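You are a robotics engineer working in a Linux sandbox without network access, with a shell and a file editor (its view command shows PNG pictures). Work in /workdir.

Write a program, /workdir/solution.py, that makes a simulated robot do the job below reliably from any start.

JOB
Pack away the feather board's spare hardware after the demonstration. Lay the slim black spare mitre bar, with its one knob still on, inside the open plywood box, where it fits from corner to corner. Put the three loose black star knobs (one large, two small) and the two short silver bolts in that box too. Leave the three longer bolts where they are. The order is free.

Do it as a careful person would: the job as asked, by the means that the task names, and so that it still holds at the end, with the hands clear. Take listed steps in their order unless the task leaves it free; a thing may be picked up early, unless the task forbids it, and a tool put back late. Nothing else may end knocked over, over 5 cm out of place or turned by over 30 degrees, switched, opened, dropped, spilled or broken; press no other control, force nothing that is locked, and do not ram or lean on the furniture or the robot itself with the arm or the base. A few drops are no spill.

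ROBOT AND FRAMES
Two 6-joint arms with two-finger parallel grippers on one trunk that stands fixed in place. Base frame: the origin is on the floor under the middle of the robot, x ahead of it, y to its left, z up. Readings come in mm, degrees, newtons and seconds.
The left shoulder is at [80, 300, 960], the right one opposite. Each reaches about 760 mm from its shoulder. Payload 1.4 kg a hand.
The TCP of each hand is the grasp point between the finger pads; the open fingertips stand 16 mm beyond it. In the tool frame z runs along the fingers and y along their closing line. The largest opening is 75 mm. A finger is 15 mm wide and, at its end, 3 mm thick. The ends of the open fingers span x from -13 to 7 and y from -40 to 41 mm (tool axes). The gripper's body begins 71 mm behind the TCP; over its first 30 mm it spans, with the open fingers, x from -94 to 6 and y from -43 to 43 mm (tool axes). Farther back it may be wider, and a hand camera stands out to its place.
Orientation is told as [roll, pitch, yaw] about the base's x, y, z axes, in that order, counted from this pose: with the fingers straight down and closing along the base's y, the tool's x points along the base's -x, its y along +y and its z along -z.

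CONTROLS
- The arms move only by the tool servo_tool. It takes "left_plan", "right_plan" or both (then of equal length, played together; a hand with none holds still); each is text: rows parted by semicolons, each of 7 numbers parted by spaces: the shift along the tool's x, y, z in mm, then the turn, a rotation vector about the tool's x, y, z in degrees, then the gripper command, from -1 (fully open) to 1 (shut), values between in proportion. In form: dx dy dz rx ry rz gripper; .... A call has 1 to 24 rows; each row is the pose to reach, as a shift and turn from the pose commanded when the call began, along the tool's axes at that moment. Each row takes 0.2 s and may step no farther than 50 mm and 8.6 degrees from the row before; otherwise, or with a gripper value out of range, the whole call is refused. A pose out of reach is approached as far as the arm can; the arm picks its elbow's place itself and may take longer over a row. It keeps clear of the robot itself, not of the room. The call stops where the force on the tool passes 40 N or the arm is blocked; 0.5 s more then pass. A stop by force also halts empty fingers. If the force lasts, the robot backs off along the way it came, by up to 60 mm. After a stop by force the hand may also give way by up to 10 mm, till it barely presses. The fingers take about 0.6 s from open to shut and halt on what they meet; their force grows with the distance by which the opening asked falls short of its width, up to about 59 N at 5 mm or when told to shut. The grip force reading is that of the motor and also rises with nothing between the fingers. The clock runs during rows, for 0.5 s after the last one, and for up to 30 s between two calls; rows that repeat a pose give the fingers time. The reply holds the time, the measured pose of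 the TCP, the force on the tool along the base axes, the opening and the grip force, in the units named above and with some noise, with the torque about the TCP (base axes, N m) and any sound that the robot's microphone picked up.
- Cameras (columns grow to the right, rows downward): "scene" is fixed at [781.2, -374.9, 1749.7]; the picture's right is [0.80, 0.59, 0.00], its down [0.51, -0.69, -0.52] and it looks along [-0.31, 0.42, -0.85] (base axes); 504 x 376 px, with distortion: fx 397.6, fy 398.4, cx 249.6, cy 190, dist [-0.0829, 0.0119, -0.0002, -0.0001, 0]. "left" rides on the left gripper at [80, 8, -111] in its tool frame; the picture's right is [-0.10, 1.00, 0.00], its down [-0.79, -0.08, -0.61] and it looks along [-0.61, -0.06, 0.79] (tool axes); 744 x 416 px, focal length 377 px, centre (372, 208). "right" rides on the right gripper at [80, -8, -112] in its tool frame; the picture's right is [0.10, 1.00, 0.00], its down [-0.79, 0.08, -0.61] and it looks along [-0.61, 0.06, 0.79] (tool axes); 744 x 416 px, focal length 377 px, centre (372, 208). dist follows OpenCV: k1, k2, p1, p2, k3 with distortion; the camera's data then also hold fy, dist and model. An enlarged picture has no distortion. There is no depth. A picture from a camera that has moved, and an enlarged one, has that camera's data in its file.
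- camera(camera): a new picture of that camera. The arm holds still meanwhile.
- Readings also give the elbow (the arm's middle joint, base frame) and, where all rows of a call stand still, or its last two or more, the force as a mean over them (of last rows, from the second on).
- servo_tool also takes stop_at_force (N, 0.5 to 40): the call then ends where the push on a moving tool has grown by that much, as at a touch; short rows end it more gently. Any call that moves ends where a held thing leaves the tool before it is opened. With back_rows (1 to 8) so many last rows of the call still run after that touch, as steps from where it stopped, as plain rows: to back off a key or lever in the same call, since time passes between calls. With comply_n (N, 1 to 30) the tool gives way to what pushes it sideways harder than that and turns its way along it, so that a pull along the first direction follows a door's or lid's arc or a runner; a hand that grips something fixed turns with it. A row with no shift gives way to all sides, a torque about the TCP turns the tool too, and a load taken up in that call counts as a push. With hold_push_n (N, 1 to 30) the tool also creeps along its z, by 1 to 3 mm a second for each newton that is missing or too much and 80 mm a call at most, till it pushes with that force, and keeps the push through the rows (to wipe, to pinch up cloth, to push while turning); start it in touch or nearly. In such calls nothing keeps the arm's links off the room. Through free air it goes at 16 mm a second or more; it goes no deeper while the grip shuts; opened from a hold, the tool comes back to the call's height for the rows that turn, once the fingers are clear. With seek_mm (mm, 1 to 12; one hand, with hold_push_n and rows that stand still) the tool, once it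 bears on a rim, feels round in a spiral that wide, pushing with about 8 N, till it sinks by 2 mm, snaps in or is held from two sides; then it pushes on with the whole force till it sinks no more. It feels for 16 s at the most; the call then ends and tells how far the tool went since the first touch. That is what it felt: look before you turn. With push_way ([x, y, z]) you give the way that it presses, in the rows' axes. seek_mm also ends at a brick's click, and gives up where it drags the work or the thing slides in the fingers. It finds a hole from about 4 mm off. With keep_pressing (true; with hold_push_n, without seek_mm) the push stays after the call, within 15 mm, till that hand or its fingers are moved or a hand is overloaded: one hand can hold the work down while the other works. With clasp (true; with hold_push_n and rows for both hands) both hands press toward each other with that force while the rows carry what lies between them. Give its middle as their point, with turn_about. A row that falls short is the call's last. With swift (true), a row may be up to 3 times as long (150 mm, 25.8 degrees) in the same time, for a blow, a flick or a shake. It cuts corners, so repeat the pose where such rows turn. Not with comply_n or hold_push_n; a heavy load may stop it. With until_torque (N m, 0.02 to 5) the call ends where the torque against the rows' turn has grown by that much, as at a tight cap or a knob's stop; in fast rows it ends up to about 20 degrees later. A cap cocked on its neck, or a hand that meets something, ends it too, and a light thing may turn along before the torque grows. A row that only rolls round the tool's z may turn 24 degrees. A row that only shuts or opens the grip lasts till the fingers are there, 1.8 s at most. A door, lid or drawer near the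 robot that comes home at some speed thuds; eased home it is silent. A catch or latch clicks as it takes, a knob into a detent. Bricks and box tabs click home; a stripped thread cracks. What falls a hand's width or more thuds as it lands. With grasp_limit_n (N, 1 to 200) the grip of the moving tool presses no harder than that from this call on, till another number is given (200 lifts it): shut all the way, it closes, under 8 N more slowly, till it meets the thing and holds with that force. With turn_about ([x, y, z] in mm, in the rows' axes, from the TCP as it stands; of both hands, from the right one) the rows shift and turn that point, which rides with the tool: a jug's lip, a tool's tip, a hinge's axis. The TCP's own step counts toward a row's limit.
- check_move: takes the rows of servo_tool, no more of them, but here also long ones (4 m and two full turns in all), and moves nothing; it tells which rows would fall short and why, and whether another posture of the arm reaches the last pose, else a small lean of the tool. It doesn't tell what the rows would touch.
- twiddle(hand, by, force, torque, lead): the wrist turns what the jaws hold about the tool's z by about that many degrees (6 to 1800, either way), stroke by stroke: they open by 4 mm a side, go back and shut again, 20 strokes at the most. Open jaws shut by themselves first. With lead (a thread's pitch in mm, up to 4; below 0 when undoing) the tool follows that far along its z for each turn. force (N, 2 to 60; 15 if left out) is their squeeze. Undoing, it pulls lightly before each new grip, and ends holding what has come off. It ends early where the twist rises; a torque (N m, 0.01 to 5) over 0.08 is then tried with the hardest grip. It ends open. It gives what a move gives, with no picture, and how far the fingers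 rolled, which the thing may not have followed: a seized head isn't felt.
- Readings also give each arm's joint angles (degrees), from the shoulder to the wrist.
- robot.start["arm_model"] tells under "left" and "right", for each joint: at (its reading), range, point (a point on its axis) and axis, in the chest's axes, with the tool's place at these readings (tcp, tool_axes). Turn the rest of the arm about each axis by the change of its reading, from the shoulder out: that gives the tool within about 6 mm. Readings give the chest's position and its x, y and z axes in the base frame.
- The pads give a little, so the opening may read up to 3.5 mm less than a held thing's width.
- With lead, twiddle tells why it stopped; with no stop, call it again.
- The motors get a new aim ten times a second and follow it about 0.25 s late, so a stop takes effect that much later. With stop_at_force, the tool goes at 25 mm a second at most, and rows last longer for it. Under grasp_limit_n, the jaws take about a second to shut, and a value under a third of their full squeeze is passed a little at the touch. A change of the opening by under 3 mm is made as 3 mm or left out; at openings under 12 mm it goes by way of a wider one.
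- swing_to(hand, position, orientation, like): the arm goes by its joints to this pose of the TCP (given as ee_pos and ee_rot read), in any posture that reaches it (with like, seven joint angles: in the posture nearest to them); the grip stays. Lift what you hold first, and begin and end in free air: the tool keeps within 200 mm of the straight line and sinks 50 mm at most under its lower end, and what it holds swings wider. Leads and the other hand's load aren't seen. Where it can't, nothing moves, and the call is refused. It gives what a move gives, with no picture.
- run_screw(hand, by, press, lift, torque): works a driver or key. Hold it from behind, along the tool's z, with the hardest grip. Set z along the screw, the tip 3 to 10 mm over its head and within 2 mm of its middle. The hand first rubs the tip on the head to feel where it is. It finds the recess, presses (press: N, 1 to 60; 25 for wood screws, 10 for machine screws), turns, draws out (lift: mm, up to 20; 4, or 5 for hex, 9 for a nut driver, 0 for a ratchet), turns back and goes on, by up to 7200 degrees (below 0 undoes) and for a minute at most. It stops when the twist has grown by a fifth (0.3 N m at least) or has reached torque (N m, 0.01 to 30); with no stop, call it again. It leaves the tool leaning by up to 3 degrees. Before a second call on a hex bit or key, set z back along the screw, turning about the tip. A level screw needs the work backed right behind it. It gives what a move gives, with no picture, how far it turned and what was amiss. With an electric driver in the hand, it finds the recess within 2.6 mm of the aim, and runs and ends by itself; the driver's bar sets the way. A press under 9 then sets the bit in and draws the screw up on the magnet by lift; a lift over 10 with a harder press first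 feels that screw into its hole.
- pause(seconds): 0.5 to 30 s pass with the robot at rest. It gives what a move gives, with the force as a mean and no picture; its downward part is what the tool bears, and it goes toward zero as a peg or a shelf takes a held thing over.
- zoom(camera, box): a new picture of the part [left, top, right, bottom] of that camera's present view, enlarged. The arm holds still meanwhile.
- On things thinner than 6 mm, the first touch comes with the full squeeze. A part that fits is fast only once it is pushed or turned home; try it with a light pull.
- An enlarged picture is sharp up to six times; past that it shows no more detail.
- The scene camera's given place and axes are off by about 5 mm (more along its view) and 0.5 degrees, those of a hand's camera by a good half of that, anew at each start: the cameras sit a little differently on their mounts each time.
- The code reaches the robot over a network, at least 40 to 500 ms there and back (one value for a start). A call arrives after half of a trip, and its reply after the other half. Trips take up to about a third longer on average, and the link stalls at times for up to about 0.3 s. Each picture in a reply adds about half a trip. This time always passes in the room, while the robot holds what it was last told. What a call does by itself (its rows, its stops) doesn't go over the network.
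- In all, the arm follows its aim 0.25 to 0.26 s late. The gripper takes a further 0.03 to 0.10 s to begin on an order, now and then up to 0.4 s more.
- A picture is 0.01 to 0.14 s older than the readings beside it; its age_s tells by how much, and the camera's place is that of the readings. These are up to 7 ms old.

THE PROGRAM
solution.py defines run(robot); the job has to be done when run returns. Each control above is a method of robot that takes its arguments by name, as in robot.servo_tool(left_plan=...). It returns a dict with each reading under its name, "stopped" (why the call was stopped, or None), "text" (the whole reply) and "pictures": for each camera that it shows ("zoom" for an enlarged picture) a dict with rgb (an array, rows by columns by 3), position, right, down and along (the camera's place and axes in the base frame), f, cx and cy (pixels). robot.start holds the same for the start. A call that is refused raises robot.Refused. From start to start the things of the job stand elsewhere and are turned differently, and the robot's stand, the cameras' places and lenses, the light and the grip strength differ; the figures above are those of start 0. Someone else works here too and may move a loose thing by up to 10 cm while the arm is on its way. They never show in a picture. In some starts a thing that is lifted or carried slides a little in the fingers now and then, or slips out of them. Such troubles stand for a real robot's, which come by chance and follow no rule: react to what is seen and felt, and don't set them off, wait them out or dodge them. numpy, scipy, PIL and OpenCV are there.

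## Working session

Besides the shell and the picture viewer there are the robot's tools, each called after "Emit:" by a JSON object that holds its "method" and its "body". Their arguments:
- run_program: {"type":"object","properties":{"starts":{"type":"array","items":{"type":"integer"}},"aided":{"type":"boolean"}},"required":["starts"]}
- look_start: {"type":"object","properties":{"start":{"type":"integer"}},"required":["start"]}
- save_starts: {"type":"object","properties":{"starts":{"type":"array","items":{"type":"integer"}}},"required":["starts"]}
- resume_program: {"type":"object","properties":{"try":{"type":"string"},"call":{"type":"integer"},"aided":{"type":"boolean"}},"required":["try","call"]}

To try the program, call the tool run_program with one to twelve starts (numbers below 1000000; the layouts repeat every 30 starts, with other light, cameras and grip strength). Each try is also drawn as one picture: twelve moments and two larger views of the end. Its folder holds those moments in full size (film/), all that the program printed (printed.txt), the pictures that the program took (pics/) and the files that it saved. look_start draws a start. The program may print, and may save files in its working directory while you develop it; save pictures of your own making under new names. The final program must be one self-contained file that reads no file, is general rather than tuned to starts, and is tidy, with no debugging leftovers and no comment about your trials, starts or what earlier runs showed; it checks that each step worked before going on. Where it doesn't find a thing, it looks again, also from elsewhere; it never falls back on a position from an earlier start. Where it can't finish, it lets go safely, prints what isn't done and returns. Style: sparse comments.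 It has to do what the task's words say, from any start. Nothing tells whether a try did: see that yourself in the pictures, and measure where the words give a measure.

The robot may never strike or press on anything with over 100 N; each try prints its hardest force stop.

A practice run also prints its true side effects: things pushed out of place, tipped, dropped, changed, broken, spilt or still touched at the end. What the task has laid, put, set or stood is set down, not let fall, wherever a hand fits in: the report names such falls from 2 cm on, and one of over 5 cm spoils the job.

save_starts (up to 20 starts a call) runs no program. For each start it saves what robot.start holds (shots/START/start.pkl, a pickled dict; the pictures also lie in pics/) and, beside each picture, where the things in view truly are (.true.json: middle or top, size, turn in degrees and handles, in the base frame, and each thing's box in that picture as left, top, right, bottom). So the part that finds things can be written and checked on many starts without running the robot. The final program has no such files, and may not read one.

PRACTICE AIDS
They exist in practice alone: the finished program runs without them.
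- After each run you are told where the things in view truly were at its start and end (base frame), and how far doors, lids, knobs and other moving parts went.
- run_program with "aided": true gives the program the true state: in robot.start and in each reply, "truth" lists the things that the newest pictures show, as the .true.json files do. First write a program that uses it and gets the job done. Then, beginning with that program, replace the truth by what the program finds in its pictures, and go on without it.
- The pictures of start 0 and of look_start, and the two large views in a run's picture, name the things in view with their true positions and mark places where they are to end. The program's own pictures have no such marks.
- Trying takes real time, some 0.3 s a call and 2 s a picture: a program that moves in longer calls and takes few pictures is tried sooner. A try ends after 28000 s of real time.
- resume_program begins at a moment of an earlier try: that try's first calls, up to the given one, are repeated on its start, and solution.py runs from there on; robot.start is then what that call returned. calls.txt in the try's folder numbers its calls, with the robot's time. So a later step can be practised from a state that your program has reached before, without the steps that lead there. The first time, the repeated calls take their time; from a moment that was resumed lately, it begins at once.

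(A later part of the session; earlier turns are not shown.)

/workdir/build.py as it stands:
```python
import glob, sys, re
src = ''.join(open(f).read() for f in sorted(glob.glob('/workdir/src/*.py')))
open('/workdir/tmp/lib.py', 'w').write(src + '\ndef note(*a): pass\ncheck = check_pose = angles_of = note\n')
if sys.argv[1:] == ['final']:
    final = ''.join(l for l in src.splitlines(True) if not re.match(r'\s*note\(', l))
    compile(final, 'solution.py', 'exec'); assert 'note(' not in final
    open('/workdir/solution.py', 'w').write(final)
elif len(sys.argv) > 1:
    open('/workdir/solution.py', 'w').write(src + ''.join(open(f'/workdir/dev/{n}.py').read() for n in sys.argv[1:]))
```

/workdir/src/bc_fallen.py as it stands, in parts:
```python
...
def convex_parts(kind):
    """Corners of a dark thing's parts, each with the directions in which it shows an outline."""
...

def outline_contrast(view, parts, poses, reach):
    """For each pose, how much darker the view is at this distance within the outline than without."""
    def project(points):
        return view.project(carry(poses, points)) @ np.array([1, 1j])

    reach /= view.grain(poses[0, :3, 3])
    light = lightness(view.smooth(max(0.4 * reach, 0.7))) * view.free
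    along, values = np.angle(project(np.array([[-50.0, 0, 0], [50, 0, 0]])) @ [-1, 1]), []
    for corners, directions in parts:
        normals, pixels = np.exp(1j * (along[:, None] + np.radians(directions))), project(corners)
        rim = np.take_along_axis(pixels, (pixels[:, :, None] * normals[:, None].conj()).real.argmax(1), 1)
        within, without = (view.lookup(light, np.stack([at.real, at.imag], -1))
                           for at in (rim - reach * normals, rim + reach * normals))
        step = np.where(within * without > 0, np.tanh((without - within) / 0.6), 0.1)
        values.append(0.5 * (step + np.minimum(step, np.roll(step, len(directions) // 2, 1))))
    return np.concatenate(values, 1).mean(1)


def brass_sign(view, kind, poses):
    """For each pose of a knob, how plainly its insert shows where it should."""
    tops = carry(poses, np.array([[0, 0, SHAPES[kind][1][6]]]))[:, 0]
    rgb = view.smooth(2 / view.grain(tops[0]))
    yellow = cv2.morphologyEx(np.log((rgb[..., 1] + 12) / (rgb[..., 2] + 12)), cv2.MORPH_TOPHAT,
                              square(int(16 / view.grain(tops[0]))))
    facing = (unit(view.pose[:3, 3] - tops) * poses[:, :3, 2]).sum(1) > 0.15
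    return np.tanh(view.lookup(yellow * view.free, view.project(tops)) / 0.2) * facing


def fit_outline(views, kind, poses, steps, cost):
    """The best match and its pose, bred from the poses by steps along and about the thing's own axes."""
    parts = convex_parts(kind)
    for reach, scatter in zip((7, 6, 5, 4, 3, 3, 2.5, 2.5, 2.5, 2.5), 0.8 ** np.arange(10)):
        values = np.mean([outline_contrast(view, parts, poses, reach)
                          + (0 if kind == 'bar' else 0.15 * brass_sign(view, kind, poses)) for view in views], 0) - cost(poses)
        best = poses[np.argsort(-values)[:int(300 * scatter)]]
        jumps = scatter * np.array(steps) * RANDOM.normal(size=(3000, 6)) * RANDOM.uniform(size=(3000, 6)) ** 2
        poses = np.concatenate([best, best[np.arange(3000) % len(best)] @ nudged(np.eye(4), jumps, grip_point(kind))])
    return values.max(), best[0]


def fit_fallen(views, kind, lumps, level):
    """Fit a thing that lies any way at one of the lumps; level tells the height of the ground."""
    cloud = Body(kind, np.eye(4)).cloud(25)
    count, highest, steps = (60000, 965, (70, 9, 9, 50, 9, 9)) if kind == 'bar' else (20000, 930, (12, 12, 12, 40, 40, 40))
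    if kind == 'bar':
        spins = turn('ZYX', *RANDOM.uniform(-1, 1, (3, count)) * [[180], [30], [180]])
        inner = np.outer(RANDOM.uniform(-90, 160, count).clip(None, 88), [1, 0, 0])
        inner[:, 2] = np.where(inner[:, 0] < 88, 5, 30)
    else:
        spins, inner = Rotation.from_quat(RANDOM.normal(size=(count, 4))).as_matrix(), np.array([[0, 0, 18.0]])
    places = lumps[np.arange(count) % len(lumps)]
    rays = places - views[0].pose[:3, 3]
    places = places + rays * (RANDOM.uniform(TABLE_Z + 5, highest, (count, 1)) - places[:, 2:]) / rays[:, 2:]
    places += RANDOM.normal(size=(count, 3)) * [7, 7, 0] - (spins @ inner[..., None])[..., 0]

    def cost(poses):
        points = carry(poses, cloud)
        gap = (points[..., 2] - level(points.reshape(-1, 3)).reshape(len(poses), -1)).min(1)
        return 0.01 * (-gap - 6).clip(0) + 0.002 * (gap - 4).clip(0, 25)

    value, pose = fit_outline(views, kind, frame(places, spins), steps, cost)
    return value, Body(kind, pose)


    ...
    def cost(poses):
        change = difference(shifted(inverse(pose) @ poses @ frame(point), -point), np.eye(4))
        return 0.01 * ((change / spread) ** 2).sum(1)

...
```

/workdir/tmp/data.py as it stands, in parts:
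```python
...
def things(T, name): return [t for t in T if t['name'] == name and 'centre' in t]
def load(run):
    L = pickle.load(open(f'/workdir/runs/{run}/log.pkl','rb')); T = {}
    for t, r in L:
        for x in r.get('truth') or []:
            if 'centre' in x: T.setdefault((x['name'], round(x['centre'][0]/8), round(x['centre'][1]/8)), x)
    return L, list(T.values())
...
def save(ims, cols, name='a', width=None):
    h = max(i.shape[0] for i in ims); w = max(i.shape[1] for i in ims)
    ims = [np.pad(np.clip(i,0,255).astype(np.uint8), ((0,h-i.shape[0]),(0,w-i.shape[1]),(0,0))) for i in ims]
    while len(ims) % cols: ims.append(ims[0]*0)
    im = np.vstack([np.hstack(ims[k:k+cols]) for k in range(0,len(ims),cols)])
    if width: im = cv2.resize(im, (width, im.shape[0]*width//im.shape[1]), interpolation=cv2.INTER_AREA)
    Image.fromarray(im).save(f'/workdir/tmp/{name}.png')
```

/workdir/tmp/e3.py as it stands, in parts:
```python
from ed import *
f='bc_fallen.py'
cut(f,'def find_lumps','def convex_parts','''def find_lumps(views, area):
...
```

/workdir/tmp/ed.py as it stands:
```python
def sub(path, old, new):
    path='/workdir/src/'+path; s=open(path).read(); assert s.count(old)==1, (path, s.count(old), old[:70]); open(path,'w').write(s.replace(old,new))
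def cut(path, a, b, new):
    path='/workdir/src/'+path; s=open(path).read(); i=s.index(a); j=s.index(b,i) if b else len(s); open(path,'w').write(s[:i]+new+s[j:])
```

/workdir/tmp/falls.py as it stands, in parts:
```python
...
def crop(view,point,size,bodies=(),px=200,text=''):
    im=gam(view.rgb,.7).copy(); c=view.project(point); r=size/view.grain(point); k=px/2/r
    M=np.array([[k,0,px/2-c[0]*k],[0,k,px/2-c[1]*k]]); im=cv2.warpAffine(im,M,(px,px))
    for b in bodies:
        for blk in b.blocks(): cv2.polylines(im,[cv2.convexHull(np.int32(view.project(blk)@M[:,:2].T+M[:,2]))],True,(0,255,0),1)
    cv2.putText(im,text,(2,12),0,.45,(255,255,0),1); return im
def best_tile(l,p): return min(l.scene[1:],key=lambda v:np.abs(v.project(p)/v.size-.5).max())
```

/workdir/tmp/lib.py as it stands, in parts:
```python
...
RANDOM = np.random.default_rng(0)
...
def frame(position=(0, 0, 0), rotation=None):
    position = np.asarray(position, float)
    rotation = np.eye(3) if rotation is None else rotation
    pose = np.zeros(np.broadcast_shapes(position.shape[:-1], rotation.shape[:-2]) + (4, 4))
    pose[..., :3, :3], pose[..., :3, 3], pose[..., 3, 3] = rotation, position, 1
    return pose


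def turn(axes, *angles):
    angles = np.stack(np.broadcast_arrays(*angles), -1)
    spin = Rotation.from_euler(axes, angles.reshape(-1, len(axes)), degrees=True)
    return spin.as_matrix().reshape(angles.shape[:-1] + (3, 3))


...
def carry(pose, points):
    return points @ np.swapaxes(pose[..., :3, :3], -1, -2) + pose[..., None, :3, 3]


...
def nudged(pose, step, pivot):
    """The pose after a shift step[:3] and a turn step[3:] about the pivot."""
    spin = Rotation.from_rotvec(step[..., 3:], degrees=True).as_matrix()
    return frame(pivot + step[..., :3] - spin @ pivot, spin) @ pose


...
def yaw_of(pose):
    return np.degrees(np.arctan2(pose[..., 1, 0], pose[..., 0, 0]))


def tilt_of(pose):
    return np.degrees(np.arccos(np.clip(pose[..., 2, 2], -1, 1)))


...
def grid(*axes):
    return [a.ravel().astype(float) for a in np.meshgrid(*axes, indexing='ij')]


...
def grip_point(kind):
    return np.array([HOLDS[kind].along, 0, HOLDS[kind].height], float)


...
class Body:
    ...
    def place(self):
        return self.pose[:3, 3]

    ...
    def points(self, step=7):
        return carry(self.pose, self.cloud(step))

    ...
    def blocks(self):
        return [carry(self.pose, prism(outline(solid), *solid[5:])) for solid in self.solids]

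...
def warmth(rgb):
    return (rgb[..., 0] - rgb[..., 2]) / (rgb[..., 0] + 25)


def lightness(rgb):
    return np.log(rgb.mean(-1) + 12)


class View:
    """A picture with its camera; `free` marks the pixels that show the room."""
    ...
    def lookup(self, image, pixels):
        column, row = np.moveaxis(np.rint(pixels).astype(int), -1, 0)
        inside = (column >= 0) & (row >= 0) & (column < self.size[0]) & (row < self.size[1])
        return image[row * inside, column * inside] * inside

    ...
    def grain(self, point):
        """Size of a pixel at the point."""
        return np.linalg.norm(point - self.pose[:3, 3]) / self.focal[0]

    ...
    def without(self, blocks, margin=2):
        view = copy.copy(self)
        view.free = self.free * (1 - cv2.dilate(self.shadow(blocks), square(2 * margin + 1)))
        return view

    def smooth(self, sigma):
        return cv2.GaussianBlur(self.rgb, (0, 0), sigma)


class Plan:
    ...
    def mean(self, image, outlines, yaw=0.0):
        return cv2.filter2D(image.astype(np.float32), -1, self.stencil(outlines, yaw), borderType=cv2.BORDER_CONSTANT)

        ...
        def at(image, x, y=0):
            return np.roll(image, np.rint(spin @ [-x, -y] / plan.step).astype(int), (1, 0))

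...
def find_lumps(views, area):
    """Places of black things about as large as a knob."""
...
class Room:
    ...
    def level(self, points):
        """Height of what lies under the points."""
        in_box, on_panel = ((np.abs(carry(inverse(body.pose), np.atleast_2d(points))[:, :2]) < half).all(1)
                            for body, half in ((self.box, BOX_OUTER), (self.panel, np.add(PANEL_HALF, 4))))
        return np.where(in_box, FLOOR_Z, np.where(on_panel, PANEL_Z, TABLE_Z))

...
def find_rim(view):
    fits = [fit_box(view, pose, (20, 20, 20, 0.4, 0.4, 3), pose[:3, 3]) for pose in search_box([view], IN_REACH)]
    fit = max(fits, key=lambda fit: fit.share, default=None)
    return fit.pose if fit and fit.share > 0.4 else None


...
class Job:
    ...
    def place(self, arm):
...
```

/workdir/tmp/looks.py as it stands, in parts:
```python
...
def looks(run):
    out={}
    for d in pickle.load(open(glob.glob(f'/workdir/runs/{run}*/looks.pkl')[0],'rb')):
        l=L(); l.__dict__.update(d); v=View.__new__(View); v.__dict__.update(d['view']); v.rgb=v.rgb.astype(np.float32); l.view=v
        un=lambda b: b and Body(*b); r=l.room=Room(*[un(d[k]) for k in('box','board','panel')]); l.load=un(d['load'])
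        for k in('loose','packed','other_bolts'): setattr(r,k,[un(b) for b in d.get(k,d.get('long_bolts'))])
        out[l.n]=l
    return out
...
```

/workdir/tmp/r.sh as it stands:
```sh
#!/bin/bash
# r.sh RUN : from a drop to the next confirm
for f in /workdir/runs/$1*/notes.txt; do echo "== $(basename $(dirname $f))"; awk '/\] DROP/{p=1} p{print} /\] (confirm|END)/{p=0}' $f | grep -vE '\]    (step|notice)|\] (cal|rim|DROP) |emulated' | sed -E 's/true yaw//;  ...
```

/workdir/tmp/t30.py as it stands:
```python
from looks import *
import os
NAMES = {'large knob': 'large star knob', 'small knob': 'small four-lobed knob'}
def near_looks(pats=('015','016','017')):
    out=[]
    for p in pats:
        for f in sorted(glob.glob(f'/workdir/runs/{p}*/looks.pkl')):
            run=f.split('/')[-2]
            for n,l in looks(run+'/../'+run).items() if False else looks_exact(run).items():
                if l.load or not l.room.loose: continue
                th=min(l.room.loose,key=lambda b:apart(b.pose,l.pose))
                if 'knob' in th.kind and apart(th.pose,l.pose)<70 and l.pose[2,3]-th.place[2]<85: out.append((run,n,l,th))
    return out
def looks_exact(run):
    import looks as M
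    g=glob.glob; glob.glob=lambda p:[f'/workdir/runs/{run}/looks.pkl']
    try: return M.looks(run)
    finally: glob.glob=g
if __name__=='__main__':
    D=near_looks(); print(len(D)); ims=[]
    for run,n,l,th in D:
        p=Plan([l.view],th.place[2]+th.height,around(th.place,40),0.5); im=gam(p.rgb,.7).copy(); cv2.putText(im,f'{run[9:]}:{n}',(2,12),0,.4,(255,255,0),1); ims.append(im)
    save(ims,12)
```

```bash
cd /workdir && ls runs | tail -12 && tmp/r.sh 030 150 | head -80; cat tmp/falls.py tmp/t45.py
```

```text
024_start52
024_start56
025_start63
026_start5
027_start101
028_start63
029_start63
030_start31
030_start32
030_start34
030_start36
030_start37
== 030_start31
== 030_start32
[47] FELL [([608.0, 166.0, 890.0], 146, [831.0, 948.0])]
[67] examined 0.48 bar [602 176 887] tilt 143/146 err [-6 10 -3] knob [-6 10 -3] in box False
[68] grasp bar [602 160 909] yaw 154 err [-6.5 -6.3] 154 tilt 146 z [831.0, 948.0] cost 6 [-26 27 0] 55.0 [17.7]
[73] aim askew 0.41 [ 1.2 -1.9 -1.4]
[81] gripped 19.4 [ 0 -1.1 4 0 0.1 -0 ]
[84] held 0.55 53 [-0.6 2.5 -0.9 0.7 1.1 0.1] 19.4
[84] held refit 0.25 [-4.8 -0.2 -2.3 1.2 -0.8 0.8] [565 191 969] tilt 144/146 err [-1 6 -3] knob [-1 8 -3]
[84] held again 0.71 65 [563 193 972] tilt 145/146 err [-3 8 -0] knob [-3 9 0]
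[84] placing bar cost 14 [-50 34 2] [-10.4 1.6 -26.5] [24]
[86] held 0.64 58 [1.5 1.2 0.5 0.7 0.7 0 ] 19.4
[86] held refit 0.23 [-8.3 -1.1 -2.3 1.6 -3.4 -0.8] [556 -16 962] tilt 149/147 err [ 4 -4 0] knob [ 5 -1 -5]
[86] held again 0.64 59 [551 -5 964] tilt 147/147 err [-1 7 2] knob [-1 8 2]
[89] held 0.67 62 [-0.1 -0.3 -0.4 0.1 -0 0 ] 19.4
[89] held refit 0.2 [-4.2 -1.7 3.5 -6.1 1.7 -1.1] [556 -5 946] tilt 140/146 err [ 0 8 -4] knob [-2 7 -2]
[89] held again 0.67 61 [552 -5 949] tilt 147/146 err [-4 8 -1] knob [-4 9 -0]
[97] down [ 1.1 -1.5 -0.7 -0.2 -0.9 0 ]
[100] placed [545 -20 907] yaw 129 err [-15.1 -5.4] 129 tilt 147 z [836.0, 932.0]
[101] confirm 0.28 [562 -2 890] tilt 125/147 err [ 2 13 6] knob [ 4 13 10] True
== 030_start34
[41] FELL [([614.0, 61.0, 898.0], 0, [870.0, 926.0])]
== 030_start36
[47] FELL [([560.0, 143.0, 918.0], 0, [890.0, 946.0])]
== 030_start37
[47] FELL [([616.0, 163.0, 879.0], 147, [831.0, 927.0])]
[67] examined 0.26 bar [607 166 914] tilt 33/147 err [-9 3 35] knob [-11 -1 23] in box False
[73] examined 0.25 bar [670 166 909] tilt 34/147 err [54 3 30] knob [227 4 11] in box False
[79] examined 0.25 bar [636 181 914] tilt 2/147 err [20 18 35] knob [194 13 18] in box False
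[85] examined 0.26 bar [683 163 909] tilt 45/147 err [67 0 30] knob [241 -1 5] in box False
[128] TROUBLE no bar is to be seen
[146] examined 0.24 bar [683 164 907] tilt 39/147 err [67 1 28] knob [240 3 9] in box False
[152] examined 0.24 bar [692 168 907] tilt 32/147 err [76 5 28] knob [250 6 10] in box False
[158] examined 0.32 bar [618 167 881] tilt 144/147 err [2 4 2] knob [ 1 5 -2] in box False
[159] grasp bar [621 183 904] yaw 178 err [ 5.3 20.5] 178 tilt 147 z [831.0, 927.0] cost 30 [-2 36 1] 44.21 [31.1]
[162] aim askew 0.32 [-2.2 0.9 1.5]
[169] gripped 19.2 [ 1.5 -0.8 1.5 -0.2 -0.2 0.1]
[172] held 0.45 39 [-1.2 -2.8 -1.1 -0.1 0.2 -0.2] 19.2
[172] held refit 0.24 [-3.3 -4.6 1 -2.4 2.4 0.2] [550 166 965] tilt 146/147 err [ 2 -1 3] knob [2 1 1]
[172] held again 0.61 51 [549 169 965] tilt 146/147 err [1 2 3] knob [0 1 1]
[172] placing bar cost 13 [-32 36 -0] [ 10.9 1.3 -25.8] [33.2]
[174] held 0.7 57 [-0.9 -0.5 1.5 -0.5 0.6 0 ] 19.2
[174] held refit 0.23 [-2.8 -1.2 -1.3 1.4 -0.8 0.7] [554 28 965] tilt 144/146 err [ 4 -2 6] knob [ 3 -2 3]
[174] held again 0.75 59 [551 30 963] tilt 147/146 err [1 0 4] knob [0 0 3]
[177] held 0.77 57 [ 0 0.1 -1.3 -0.4 0.3 -0.1] 19.2
[177] held refit 0.22 [-3.1 -2.7 2.7 0.7 2.3 2.1] [550 26 949] tilt 144/144 err [ 1 -0 -1] knob [ 3 3 -1]
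[177] held again 0.82 61 [551 31 951] tilt 146/144 err [2 5 1] knob [1 5 1]
[186] down [ 1.4 -1.6 1.9 -0.4 -0.6 -0.2]
[189] placed [563 38 911] yaw 147 err [13.5 12.7] 148 tilt 147 z [836.0, 932.0]
[190] confirm 0.29 [551 33 883] tilt 158/147 err [ 1 8 -1] knob [2 9 5] True
from t30 import *
import time
def unview(d):
    v=View.__new__(View); v.__dict__.update(d); v.rgb=v.rgb.astype(np.float32); return v
def cases():
    for f in sorted(glob.glob('/workdir/runs/02[3-4]*/falls.pkl')):
        for c in pickle.load(open(f,'rb')):
            if len(c['hand'])<3 or np.hypot(*(c['at'][:2,3]-c['mine']['centre'][:2]))>300: continue
            l=L(); l.__dict__.update(c); l.name=f.split('/')[-2][9:]+c['kind'][0]
            l.scene=[unview(v) for v in c['scene']]; l.hand=[unview(v) for v in c['hand']]
            r=l.room=Room(*[Body(*c[k]) for k in('box','board','panel')]); r.loose=[Body(*b) for b in c['loose']]; r.other_bolts=[Body(*b) for b in c['other_bolts']]
            t=things(c['truth'],'plywood box')[0]; l.off=np.r_[r.box.place[:2]-t['centre'][:2],0]
            l.place=np.array(c['mine']['centre'])+l.off; l.knob=c['knob']+l.off
            yield l
def crop(view,point,size,bodies=(),px=200,text=''):
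    im=gam(view.rgb,.7).copy(); c=view.project(point); r=size/view.grain(point); k=px/2/r
    M=np.array([[k,0,px/2-c[0]*k],[0,k,px/2-c[1]*k]]); im=cv2.warpAffine(im,M,(px,px))
    for b in bodies:
        for blk in b.blocks(): cv2.polylines(im,[cv2.convexHull(np.int32(view.project(blk)@M[:,:2].T+M[:,2]))],True,(0,255,0),1)
    cv2.putText(im,text,(2,12),0,.45,(255,255,0),1); return im
def best_tile(l,p): return min(l.scene[1:],key=lambda v:np.abs(v.project(p)/v.size-.5).max())
from falls import *
def mid(b): return carry(b.pose,np.array([[0,0,28. if b.kind=='bar' else 14.5]]))[0]
prev=None
for l in cases():
    if len(sys.argv)>1 and not any(l.name.endswith(a) for a in sys.argv[1:]): continue
    r=l.room; T=[t for t in l.truth if t is not l.mine and t['centre'][2]>860]
    others=[Body('x',frame(np.array(t['centre'])+l.off),[(0,0,0,0,30,-18,18)]) for t in T if t['name'] in('large star knob','small four-lobed knob')+(('threaded star knob',) if l.kind!='bar' else ())]
    if l.kind!='bar': others+=[x for x in r.loose if x.kind=='bar']+[Body('x',flat(*(np.array(t['centre'])+l.off),t['yaw']),[(-108,108,-15,15,0,-25,5)]) for t in T if t['name']=='spare mitre bar' and not r.known('bar')]
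    hide=[b for body in [r.board,r.fixtures]+others for b in body.blocks()]
    views=[v.without(hide) for v in l.scene]; t=time.time()
    lumps=find_lumps(views,r.area); v1,b=fit_fallen(views[:1],l.kind,lumps,r.level)
    s=f'{l.name} scene {v1:.2f} {(mid(b)-l.place).round().astype(int)} {tilt_of(b.pose):.0f}'
    V=[v.without(hide) for v in [best_tile(l,l.place)]+l.hand]
    seeds=carry(b.pose,np.array([[88,0,30.],[0,0,5],[-60,0,5]]) if l.kind=='bar' else np.array([[0,0,18.]]))
    v,b=fit_fallen(V,l.kind,seeds,r.level)
    s+=f' | {v:.2f} {(mid(b)-l.place).round().astype(int)} {tilt_of(b.pose):.0f}/{l.mine["tilt"]}'
    if l.kind!='bar': s+=f" other kind {fit_fallen(V,'large knob' if l.kind[0]=='s' else 'small knob',seeds,r.level)[0]:.2f}"
    print(s,f'{time.time()-t:.0f}s',flush=True)
```

```bash
cd /workdir/tmp && cat > e1.py <<'E'
from ed import *
cut('bc_fallen.py','def fit_outline(','def fit_fallen(','''def fit_outline(views, kind, poses, steps, cost):
    """The best match and its pose, bred from the poses by steps along and about the thing's own axes."""
    parts = convex_parts(kind)

    def match(poses):
        return np.mean([outline_contrast(view, parts, poses, reach)
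                        + (0 if kind == 'bar' else 0.15 * brass_sign(view, kind, poses)) for view in views], 0) - cost(poses)

    for reach, scatter in zip((7, 6, 5, 4, 3, 3, 2.5, 2.5, 2.5, 2.5), 0.8 ** np.arange(10)):
        values = np.concatenate([match(part) for part in np.array_split(poses, 1 + len(poses) // 2500)])
        best = poses[np.argsort(-values)[:int(200 * scatter)]]
        jumps = scatter * np.array(steps) * RANDOM.normal(size=(2000, 6)) * RANDOM.uniform(size=(2000, 6)) ** 2
        poses = np.concatenate([best, best[np.arange(2000) % len(best)] @ nudged(np.eye(4), jumps, grip_point(kind))])
    return values.max(), best[0]


''')
sub('bc_fallen.py','''    value, pose = fit_outline(views, kind, frame(places, spins), steps, cost)
''','''    # Outlines look alike with either side up, so each range of tilt is searched by itself.
    groups = np.array_split(frame(places, spins)[np.argsort(spins[:, 2, 2])], 4 if kind == 'bar' else 2)
    value, pose = max((fit_outline(views, kind, group, steps, cost) for group in groups), key=lambda pair: pair[0])
''')
E
python3 e1.py && cd .. && python3 build.py && cd tmp && cat t30.py | head -40; cat looks.py; ls ../runs/030_start37 ../runs/030_start31; cat ../runs/030_start31/notes.txt | grep -v step | cut -c1-150 | tail -20
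```

```text
from looks import *
import os
NAMES = {'large knob': 'large star knob', 'small knob': 'small four-lobed knob'}
def near_looks(pats=('015','016','017')):
    out=[]
    for p in pats:
        for f in sorted(glob.glob(f'/workdir/runs/{p}*/looks.pkl')):
            run=f.split('/')[-2]
            for n,l in looks(run+'/../'+run).items() if False else looks_exact(run).items():
                if l.load or not l.room.loose: continue
                th=min(l.room.loose,key=lambda b:apart(b.pose,l.pose))
                if 'knob' in th.kind and apart(th.pose,l.pose)<70 and l.pose[2,3]-th.place[2]<85: out.append((run,n,l,th))
    return out
def looks_exact(run):
    import looks as M
    g=glob.glob; glob.glob=lambda p:[f'/workdir/runs/{run}/looks.pkl']
    try: return M.looks(run)
    finally: glob.glob=g
if __name__=='__main__':
    D=near_looks(); print(len(D)); ims=[]
    for run,n,l,th in D:
        p=Plan([l.view],th.place[2]+th.height,around(th.place,40),0.5); im=gam(p.rgb,.7).copy(); cv2.putText(im,f'{run[9:]}:{n}',(2,12),0,.4,(255,255,0),1); ims.append(im)
    save(ims,12)
from data import *
from views import wire, gam
class L: pass
def looks(run):
    out={}
    for d in pickle.load(open(glob.glob(f'/workdir/runs/{run}*/looks.pkl')[0],'rb')):
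        l=L(); l.__dict__.update(d); v=View.__new__(View); v.__dict__.update(d['view']); v.rgb=v.rgb.astype(np.float32); l.view=v
        un=lambda b: b and Body(*b); r=l.room=Room(*[un(d[k]) for k in('box','board','panel')]); l.load=un(d['load'])
        for k in('loose','packed','other_bolts'): setattr(r,k,[un(b) for b in d.get(k,d.get('long_bolts'))])
        out[l.n]=l
    return out
def draw(l,extra=(),model=True):
    im=gam(l.view.rgb,.7).copy(); r=l.room
    if model:
        for b in [r.box]+r.loose+r.contents(): wire(im,l.view,b.blocks())
        if l.load: wire(im,l.view,Body(l.load.kind,l.pose@l.load.pose).blocks(),col=(255,0,255))
    for b in extra: wire(im,l.view,b.blocks(),col=(255,0,0))
    im=im[::-1,::-1].copy(); cv2.putText(im,f'{l.n} z{l.pose[2,3]:.0f}',(5,20),0,.7,(255,255,0),2); return im
if __name__=='__main__':
    K=looks(sys.argv[1]); ns=[int(a) for a in sys.argv[2:] if a!='raw'] or list(K); print(list(K))
    ims=[draw(K[n],model='raw' not in sys.argv) for n in ns]; c=1 if len(ims)==1 else 2 if len(ims)<=4 else 3 if len(ims)<=15 else 4
    save(ims,c,width=min(1900,744*c))
../runs/030_start31:
calls.txt
film
film.png
notes.txt
pics
printed.txt
solution.py

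../runs/030_start37:
calls.txt
film
film.png
log.pkl
looks.pkl
notes.txt
pics
printed.txt
solution.py
[13]    notice 1.46 small knob [454.5 327.6 890. ]
[13]    notice 1.45 large knob [584.1 261.  890. ]
[13]    notice 1.45 small knob [ 463.3 -274.3  870. ]
[13]    notice 1.22 long bolt [656.4 261.4 890. ]
[13]    notice 1.1 long bolt [662. 283. 890.]
[13]    notice 1.08 long bolt [639.6 233.  890. ]
[13]    notice 0.82 short bolt [468.  152.8 890. ]
[13]    notice 0.6 short bolt [ 455.4 -167.4  870. ]
[13] box [510. -23. 933.] yaw 93 err [3.7 3.9] true yaw 94 tilt 0 z [870.0, 933.0] board [ 573. -173. 1022.] 0.0 panel [634.2 260.7 890. ]
[16] cal left [ 358.  103. 1100.] 1.0 288 [-0.4  4.8  5.2 -0.7 -0.4  2.5]
[19] cal left [ 354.6   -8.2 1031.1] 1.0 288 [-3.2  0.3 -0.6 -0.5 -0.2 -0.3]
[22] cal left [ 435.9  145.8 1056.3] 1.0 282 [ 1.2  0.6 -1.2  0.1  0.4 -0. ]
[24] bar fit 0.95 190
[25] grasp bar [594. 180. 890.] yaw 144 err [5.5 2.9] true yaw 144 tilt 0 z [890.0, 946.0] cost 5 [-36.  29.  -1.] 38.06 [24.5]
[29] bar fit 0.76 131
[29] aim [-1.4 -2.8  0. ] -0.41 [593. 177. 890.] yaw 144 err [4.1 0.1] true yaw 144 tilt 0 z [890.0, 946.0]
[38] touched [ 4.1 -1.3  3.3 -0.4 -1.4  0.1]
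[40] gripped 17.5 [ 6.  -0.7 -0.7 -0.2 -2.   0.1]
[42]    short t: 53.7 left_ee_pos: [556.3, 206.7, 952.5] left_ee_rot: [-0.3, -29.9, -38.1] left_contact_force: [0.6, -0.2, -2.8] left_moment: [0.0, -0
[42] TROUBLE stopped in row 5 (left hand): the held thing left the tool; the commanded pose is now the measured one
```

```bash
cd /workdir/tmp && cat > ex.py <<'E'
# replay examine cases of a run: ex.py RUN
from falls import *
import resource
def examines(run):
    d=glob.glob(f'/workdir/runs/{run}*/')[0]; log=pickle.load(open(d+'log.pkl','rb')); K=looks(run)
    ns=[int(l.split(']')[0][1:]) for l in open(d+'notes.txt') if '] examined' in l]
    for n in ns:
        hand=[K[k] for k in sorted(K) if k<=n][-3:]; l=hand[-1]
        z=[i for i in range(hand[0].n) if log[i][0]=='zoom'][-1]; a=z
        while log[a][0]=='zoom': a-=1
        wide=View(log[a][2]['pictures']['scene']); T=log[a][2]['truth']
        rim=find_rim(wide); ray=rim[:3,3]-wide.pose[:3,3]; err=frame(l.room.box.place-rim[:3,3]); wide.pose=err@wide.pose
        views=[wide]
        for i in range(a+1,z+1):
            p=View(log[i][2]['pictures']['zoom'],err); x0,y0,x1,y1=log[i][1]['box']; p.rgb*=np.median(wide.rgb[y0:y1,x0:x1])/np.median(p.rgb); views.append(p)
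        l.scene=views; l.hand=[h.view for h in hand]; l.T=T; t=things(T,'plywood box')[0]; l.off=np.r_[l.room.box.place[:2]-t['centre'][:2],0]
        yield n,l
def mid(b): return carry(b.pose,np.array([[0,0,28. if b.kind=='bar' else 14.5]]))[0]
if __name__=='__main__':
  for n,l in examines(sys.argv[1]):
    r=l.room; t0=time.time(); mine=things(l.T,'spare mitre bar')[0]; place=np.array(mine['centre'])+l.off
    hide=[b for body in [r.board,r.fixtures]+r.loose for b in body.blocks()]
    views=[v.without(hide) for v in l.scene]
    lumps=find_lumps(views,r.area); v1,b=fit_fallen(views[:1],'bar',lumps,r.level)
    s=f'{n} scene {v1:.2f} {(mid(b)-place).round().astype(int)} {tilt_of(b.pose):.0f} yaw {yaw_of(b.pose):.0f}'
    V=[v.without(hide) for v in [best_tile(l,place)]+l.hand]
    seeds=carry(b.pose,np.array([[88,0,30.],[0,0,5],[-60,0,5]]))
    v,b=fit_fallen(V,'bar',seeds,r.level)
    print(s,f'| {v:.2f} {(mid(b)-place).round().astype(int)} {tilt_of(b.pose):.0f}/{mine["tilt"]}',f'{time.time()-t0:.0f}s',resource.getrusage(0).ru_maxrss//1000,'MB',flush=True)
    if len(sys.argv)>2: print(lumps.round()); save([crop(x,place,150,[b],400) for x in V],4); break
E
python3 ex.py 030_start37 show; python3 ex.py 030_start37
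```

```text
67 scene 0.52 [ 4 -6 28] 94 yaw -179 | 0.27 [-16   2  40] 28/147 20s 512 MB
[[ 717.  184.  905.]
 [ 539.  188.  905.]
 [ 673.  182.  905.]
 [ 567. -128.  905.]
 [ 523.  156.  905.]
 [ 637.  184.  905.]
 [ 477. -112.  905.]]
67 scene 0.52 [ 4 -6 28] 94 yaw -179 | 0.27 [-16   2  40] 28/147 20s 512 MB
73 scene 0.51 [ 6 -8 27] 94 yaw -179 | 0.25 [52 -1 29] 33/147 19s 525 MB
79 scene 0.52 [ 4 -6 27] 95 yaw -179 | 0.31 [0 3 0] 151/147 19s 550 MB
85 scene 0.51 [ 6 10 14] 156 yaw 178 | 0.31 [ 0  3 -1] 150/147 20s 574 MB
146 scene 0.50 [3 7 3] 153 yaw 175 | 0.27 [1 2 1] 146/147 18s 599 MB
152 scene 0.51 [ 2 -9 24] 93 yaw -179 | 0.24 [74  1 28] 33/147 20s 623 MB
158 scene 0.52 [  2 -10  20] 93 yaw 179 | 0.32 [2 1 2] 143/147 20s 647 MB
```

View /workdir/tmp/a.png

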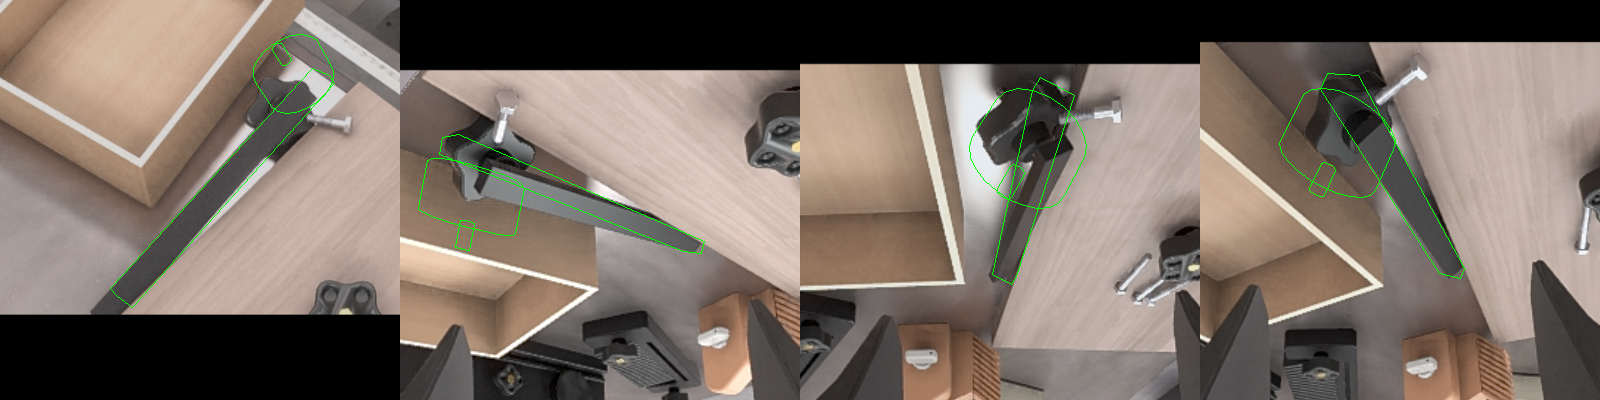

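```bash
cd /workdir/tmp && cat > e2.py <<'E'
from ed import *
cut('bc_fallen.py','def outline_contrast(','def brass_sign(','''def outline_contrast(view, parts, poses, reach):
    """For each pose, how much darker the view is at this distance within the outline than without; wood within counts against it."""
    def project(points):
        return view.project(carry(poses, points)) @ np.array([1, 1j])

    reach /= view.grain(poses[0, :3, 3])
    rgb = view.smooth(max(0.4 * reach, 0.7))
    light, wood = lightness(rgb) * view.free, np.clip(5 * (warmth(rgb) - 0.14), 0, 0.5) * view.free
    along, values = np.angle(project(np.array([[-50.0, 0, 0], [50, 0, 0]])) @ [-1, 1]), []
    for corners, directions in parts:
        normals, pixels = np.exp(1j * (along[:, None] + np.radians(directions))), project(corners)
        rim = np.take_along_axis(pixels, (pixels[:, :, None] * normals[:, None].conj()).real.argmax(1), 1)
        inner, outer = (np.stack([at.real, at.imag], -1) for at in (rim - reach * normals, rim + reach * normals))
        within, without = view.lookup(light, inner), view.lookup(light, outer)
        step = np.where(within * without > 0, np.tanh((without - within) / 0.6), 0.1) - view.lookup(wood, inner)
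        values.append(0.5 * (step + np.minimum(step, np.roll(step, len(directions) // 2, 1))))
    return np.concatenate(values, 1).mean(1)


''')
E
python3 e2.py && cd .. && python3 build.py && cd tmp && (python3 ex.py 030_start37 > o1.txt; python3 t45.py l s >> o1.txt) & sleep 3; cd /workdir/tmp; python3 t45.py b > o2.txt; wait; cat o1.txt o2.txt
```

```text
67 scene 0.48 [ 5 10 13] 157 yaw 180 | 0.23 [73  0 31] 31/147 47s 516 MB
73 scene 0.47 [3 6 4] 153 yaw 176 | 0.26 [0 1 2] 145/147 50s 525 MB
79 scene 0.46 [ 5  9 12] 156 yaw 179 | 0.29 [0 1 1] 146/147 50s 550 MB
85 scene 0.47 [5 7 6] 151 yaw 175 | 0.24 [67 -4 29] 46/147 46s 574 MB
146 scene 0.47 [5 6 4] 151 yaw 175 | 0.22 [74 -1 29] 37/147 51s 601 MB
152 scene 0.44 [ 6 24 52] 25 yaw -171 | 0.27 [0 2 2] 144/147 49s 621 MB
158 scene 0.47 [ 5 10 15] 156 yaw 180 | 0.30 [0 1 2] 144/147 48s 647 MB
30l scene 0.39 [-128  205   -3] 77 | 0.21 [-125  207    3] 52/90 other kind 0.24 22s
30s scene 0.51 [-224  239    1] 34 | 0.24 [-224  231    6] 68/51 other kind 0.21 18s
31l scene 0.44 [ 1  0 -3] 66 | 0.45 [ 1 -2  0] 91/90 other kind 0.44 11s
35l scene 0.77 [10 -4 -9] 7 | 0.40 [-2  1 -5] 171/172 other kind 0.45 11s
35s scene 0.85 [ 8 -4 10] 32 | 0.62 [-4  7  2] 6/0 other kind 0.29 10s
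41l scene 0.40 [-1  3 -3] 19 | 0.45 [-3  7 -4] 22/18 other kind 0.32 11s
41s scene 0.44 [-130  104  -13] 137 | 0.24 [-130   87    1] 134/51 other kind 0.21 11s
44l scene 0.50 [ 7 -3 -3] 12 | 0.45 [ 5 -5 -2] 2/0 other kind 0.37 9s
44s scene 0.47 [-21 -55  -3] 150 | 0.20 [-49 -37 -17] 63/180 other kind 0.22 10s
47l scene 0.54 [20 -2 15] 29 | 0.40 [ 2 -3 -2] 13/17 other kind 0.34 10s
52l scene 0.61 [19 -8  6] 88 | 0.36 [0 0 0] 166/180 other kind 0.39 11s
52s scene 0.50 [-9  3 -5] 36 | 0.63 [ 2 -1  6] 51/51 other kind 0.23 9s
56l scene 0.56 [26  6 23] 119 | 0.25 [-1  2  0] 122/154 other kind 0.28 10s
56s scene 0.46 [ 2 -7  6] 9 | 0.53 [-1  5  6] 17/0 other kind 0.29 10s
31b scene 0.39 [10 -7 30] 113 | 0.40 [-1  0 -1] 100/108 50s
35b scene 0.72 [3 2 9] 59 | 0.46 [-1  0 -2] 58/58 49s
38b scene 0.41 [ 68 -15  -8] 136 | 0.27 [ 2  4 -1] 4/0 49s
41b scene 0.27 [ 22 -54  44] 132 | 0.13 [193 -37  10] 109/0 47s
44b scene 0.51 [29 -7 28] 16 | 0.24 [ 75 -14   1] 24/0 50s
47b scene 0.45 [-107  -55   78] 40 | 0.15 [-187   42   24] 146/146 46s
52b scene 0.53 [28  5 26] 105 | 0.31 [-4  1  0] 158/160 50s
56b scene 0.52 [ 7 -4 12] 66 | 0.37 [-1 -4  2] 57/58 45s
```

```bash
cd /workdir/tmp && cat > e3.py <<'E'
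from ed import *
cut('bc_fallen.py','    # Outlines look alike','    return value, Body(kind, pose)','''    value, pose = fit_outline(views, kind, frame(places, spins), steps, cost)
    if kind == 'bar':
        # With the bar's line found, try its knob at either end and on every side.
        along, yaw, roll = grid(np.arange(-110, 111, 5), (0, 180), np.arange(0, 360, 10))
        turns = frame(np.outer(along, [1, 0, 0]) + [0, 0, 5], turn('ZX', yaw, roll)) @ frame((0, 0, -5))
        value, pose = fit_outline(views, kind, pose @ turns, steps, cost)
''')
sub('bc_fallen.py','(60000, 965,','(40000, 965,')
E
python3 e3.py && cd .. && python3 build.py && cd tmp && python3 ex.py 030_start37; python3 t45.py b
```

```text
67 scene 0.45 [ 8 20 41] 22 yaw -173 | 0.23 [71  1 32] 32/147 12s 502 MB
73 scene 0.45 [11 27 53] 25 yaw -173 | 0.23 [64  1 30] 31/147 12s 525 MB
79 scene 0.48 [ -98 -217   74] 139 yaw -114 | 0.15 [ -86 -275   14] 153/147 11s 550 MB
85 scene 0.42 [-135 -318   42] 111 yaw 76 | 0.20 [-213 -258   56] 36/147 11s 574 MB
146 scene 0.47 [ 7 10 15] 156 yaw 178 | 0.22 [74 -1 29] 34/147 12s 598 MB
152 scene 0.44 [-118 -262   86] 42 yaw -115 | 0.15 [ -84 -287    7] 156/147 11s 623 MB
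158 scene 0.47 [5 6 5] 151 yaw 175 | 0.23 [66  0 28] 32/147 13s 648 MB
31b scene 0.35 [ 15 -15  53] 108 | 0.38 [-1  2 -4] 114/108 13s
35b scene 0.71 [10  5 24] 69 | 0.47 [-1  0 -3] 60/58 12s
38b scene 0.40 [0 2 1] 3 | 0.27 [ 1  3 -2] 3/0 12s
41b scene 0.23 [-137  200   54] 78 | 0.14 [-188  210   -1] 55/0 12s
44b scene 0.51 [30 -7 28] 17 | 0.24 [ 75 -14   1] 25/0 12s
47b scene 0.46 [-107  -54   80] 39 | 0.15 [-189    5   29] 88/146 12s
52b scene 0.54 [24  4 20] 107 | 0.31 [-3  2  0] 158/160 12s
56b scene 0.58 [-8 15 51] 87 | 0.38 [-1 -3  2] 59/58 12s
```

```bash
cd /workdir/tmp && cat > t60.py <<'E'
from ex import *
n,l=next(examines('030_start37')); r=l.room; mine=things(l.T,'spare mitre bar')[0]; place=np.array(mine['centre'])+l.off
hide=[b for body in [r.board,r.fixtures]+r.loose for b in body.blocks()]
V=[v.without(hide) for v in [best_tile(l,place)]+l.hand]
P=[]
for roll in (147,-147):
  for pitch in (-8,8):
    p=frame(place,turn('ZYX',178,pitch,roll))@frame((0,0,-28))
    P.append(fit_outline(V,'bar',p@nudged(np.eye(4),RANDOM.normal(size=(4000,6))*[5,5,5,5,3,3],grip_point('bar')),(5,5,5,5,3,3),lambda p:0))
v,true=max(P,key=lambda p:p[0]); print(v,true.round(2))
seeds=carry(true,np.array([[88,0,30.],[0,0,5],[-60,0,5]]))
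v,b=fit_fallen(V,'bar',seeds,r.level); print(v,b.pose.round(2))
for name,p in (('true',true),('found',b.pose)):
    pts=Body('bar',p).points(25); print(name,'gap',(pts[:,2]-r.level(pts)).min())
    for reach in (7,5,4,2.5): print(reach,[round(float(outline_contrast(x,convex_parts('bar'),p[None],reach)[0]),2) for x in V])
save([crop(x,place,150,[Body('bar',true)],400) for x in V]+[crop(x,place,150,[b],400) for x in V],4)
E
python3 t60.py
```

```text
0.3187951 [[ -0.99  -0.07  -0.15 619.05]
 [  0.02   0.86  -0.52 182.9 ]
 [  0.17  -0.51  -0.84 903.22]
 [  0.     0.     0.     1.  ]]
0.22825999557971954 [[  1.     0.02   0.05 687.62]
 [  0.02   0.84  -0.54 182.01]
 [ -0.05   0.54   0.84 886.07]
 [  0.     0.     0.     1.  ]]
true gap -9.495724003598184
7 [0.51, 0.19, 0.7, 0.58]
5 [0.41, 0.16, 0.69, 0.52]
4 [0.38, 0.14, 0.67, 0.44]
2.5 [0.3, 0.13, 0.57, 0.27]
found gap -4.580724860867235
7 [0.36, 0.25, 0.38, 0.31]
5 [0.37, 0.23, 0.33, 0.24]
4 [0.37, 0.22, 0.31, 0.2]
2.5 [0.36, 0.18, 0.26, 0.11]
```

View /workdir/tmp/a.png

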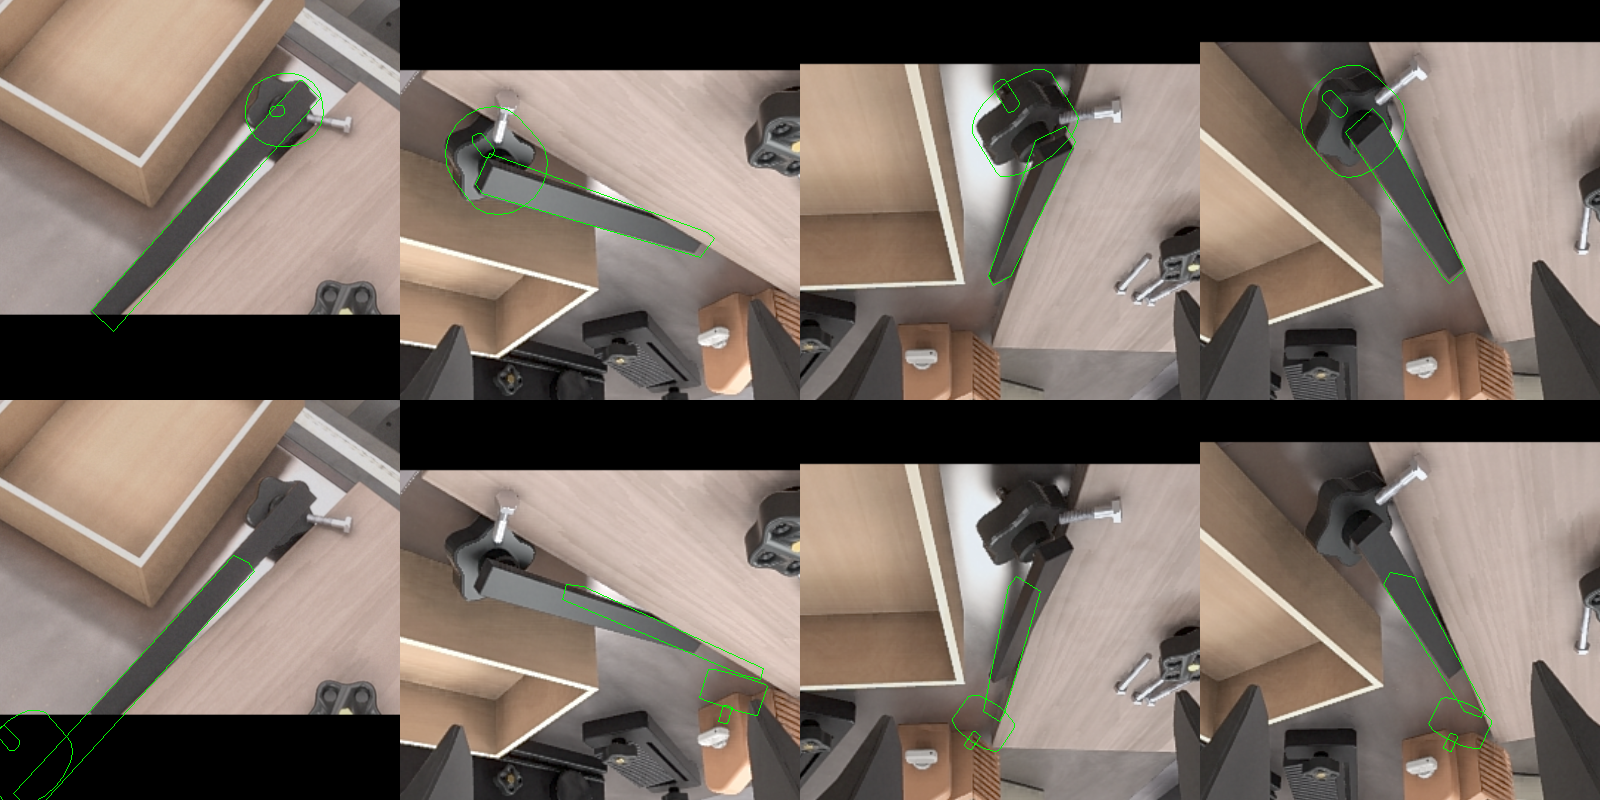

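```bash
cd /workdir/tmp && cat > e4.py <<'E'
from ed import *
sub('bc_fallen.py','''        gap = (points[..., 2] - level(points.reshape(-1, 3)).reshape(len(poses), -1)).min(1)
        return 0.01 * (-gap - 6).clip(0) + 0.002 * (gap - 4).clip(0, 25)
''','''        gaps = points[..., 2] - level(points.reshape(-1, 3)).reshape(len(poses), -1)
        return 0.02 * (-gaps - 3).clip(0).mean(1) + 0.002 * (gaps.min(1) - 4).clip(0, 25)
''')
sub('bc_fallen.py','(40000, 965,','(60000, 965,')
sub('bc_fallen.py','int(200 * scatter)','int(300 * scatter)')
E
python3 e4.py && sed -i 's/size=(2000, 6)/size=(3000, 6)/g; s/np.arange(2000)/np.arange(3000)/; s/len(poses) \/\/ 2500/len(poses) \/\/ 3500/' ../src/bc_fallen.py && cd .. && python3 build.py && cd tmp && python3 ex.py 030_start37; python3 t45.py b
```

```text
67 scene 0.50 [ 0  3 -5] 154 yaw 177 | 0.31 [-2  2  1] 146/147 16s 539 MB
73 scene 0.49 [-3  1 -7] 155 yaw 179 | 0.23 [63 -1 29] 35/147 17s 562 MB
79 scene 0.49 [ 0  3 -4] 155 yaw 177 | 0.32 [-1  2 -2] 148/147 17s 587 MB
85 scene 0.49 [-1  5  1] 156 yaw 179 | 0.32 [-1  2 -2] 149/147 17s 611 MB
146 scene 0.49 [-2  4  0] 157 yaw 179 | 0.22 [72 -1 29] 35/147 20s 635 MB
152 scene 0.48 [-1  3 -2] 155 yaw 178 | 0.29 [-2  0  0] 139/147 18s 659 MB
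158 scene 0.48 [-128 -231   69] 107 yaw -114 | 0.22 [-231 -226   22] 118/147 17s 684 MB
31b scene 0.40 [ 9 -8 30] 112 | 0.46 [ 0 -1 -1] 99/108 18s
35b scene 0.75 [-6  6 -1] 59 | 0.49 [-1  0 -3] 60/58 17s
38b scene 0.55 [-14  37  44] 38 | 0.27 [1 3 0] 3/0 15s
41b scene 0.26 [ 14 -14 -13] 151 | 0.13 [196 -50  26] 54/0 17s
44b scene 0.50 [26 -6 22] 15 | 0.24 [ 66 -14   1] 24/0 17s
47b scene 0.46 [-122  -55   65] 39 | 0.14 [-193   32   46] 52/146 19s
52b scene 0.53 [ -9   4 -18] 106 | 0.31 [-3  2  0] 158/160 16s
56b scene 0.54 [ 0 -1  2] 64 | 0.38 [-2 -4  2] 58/58 17s
```

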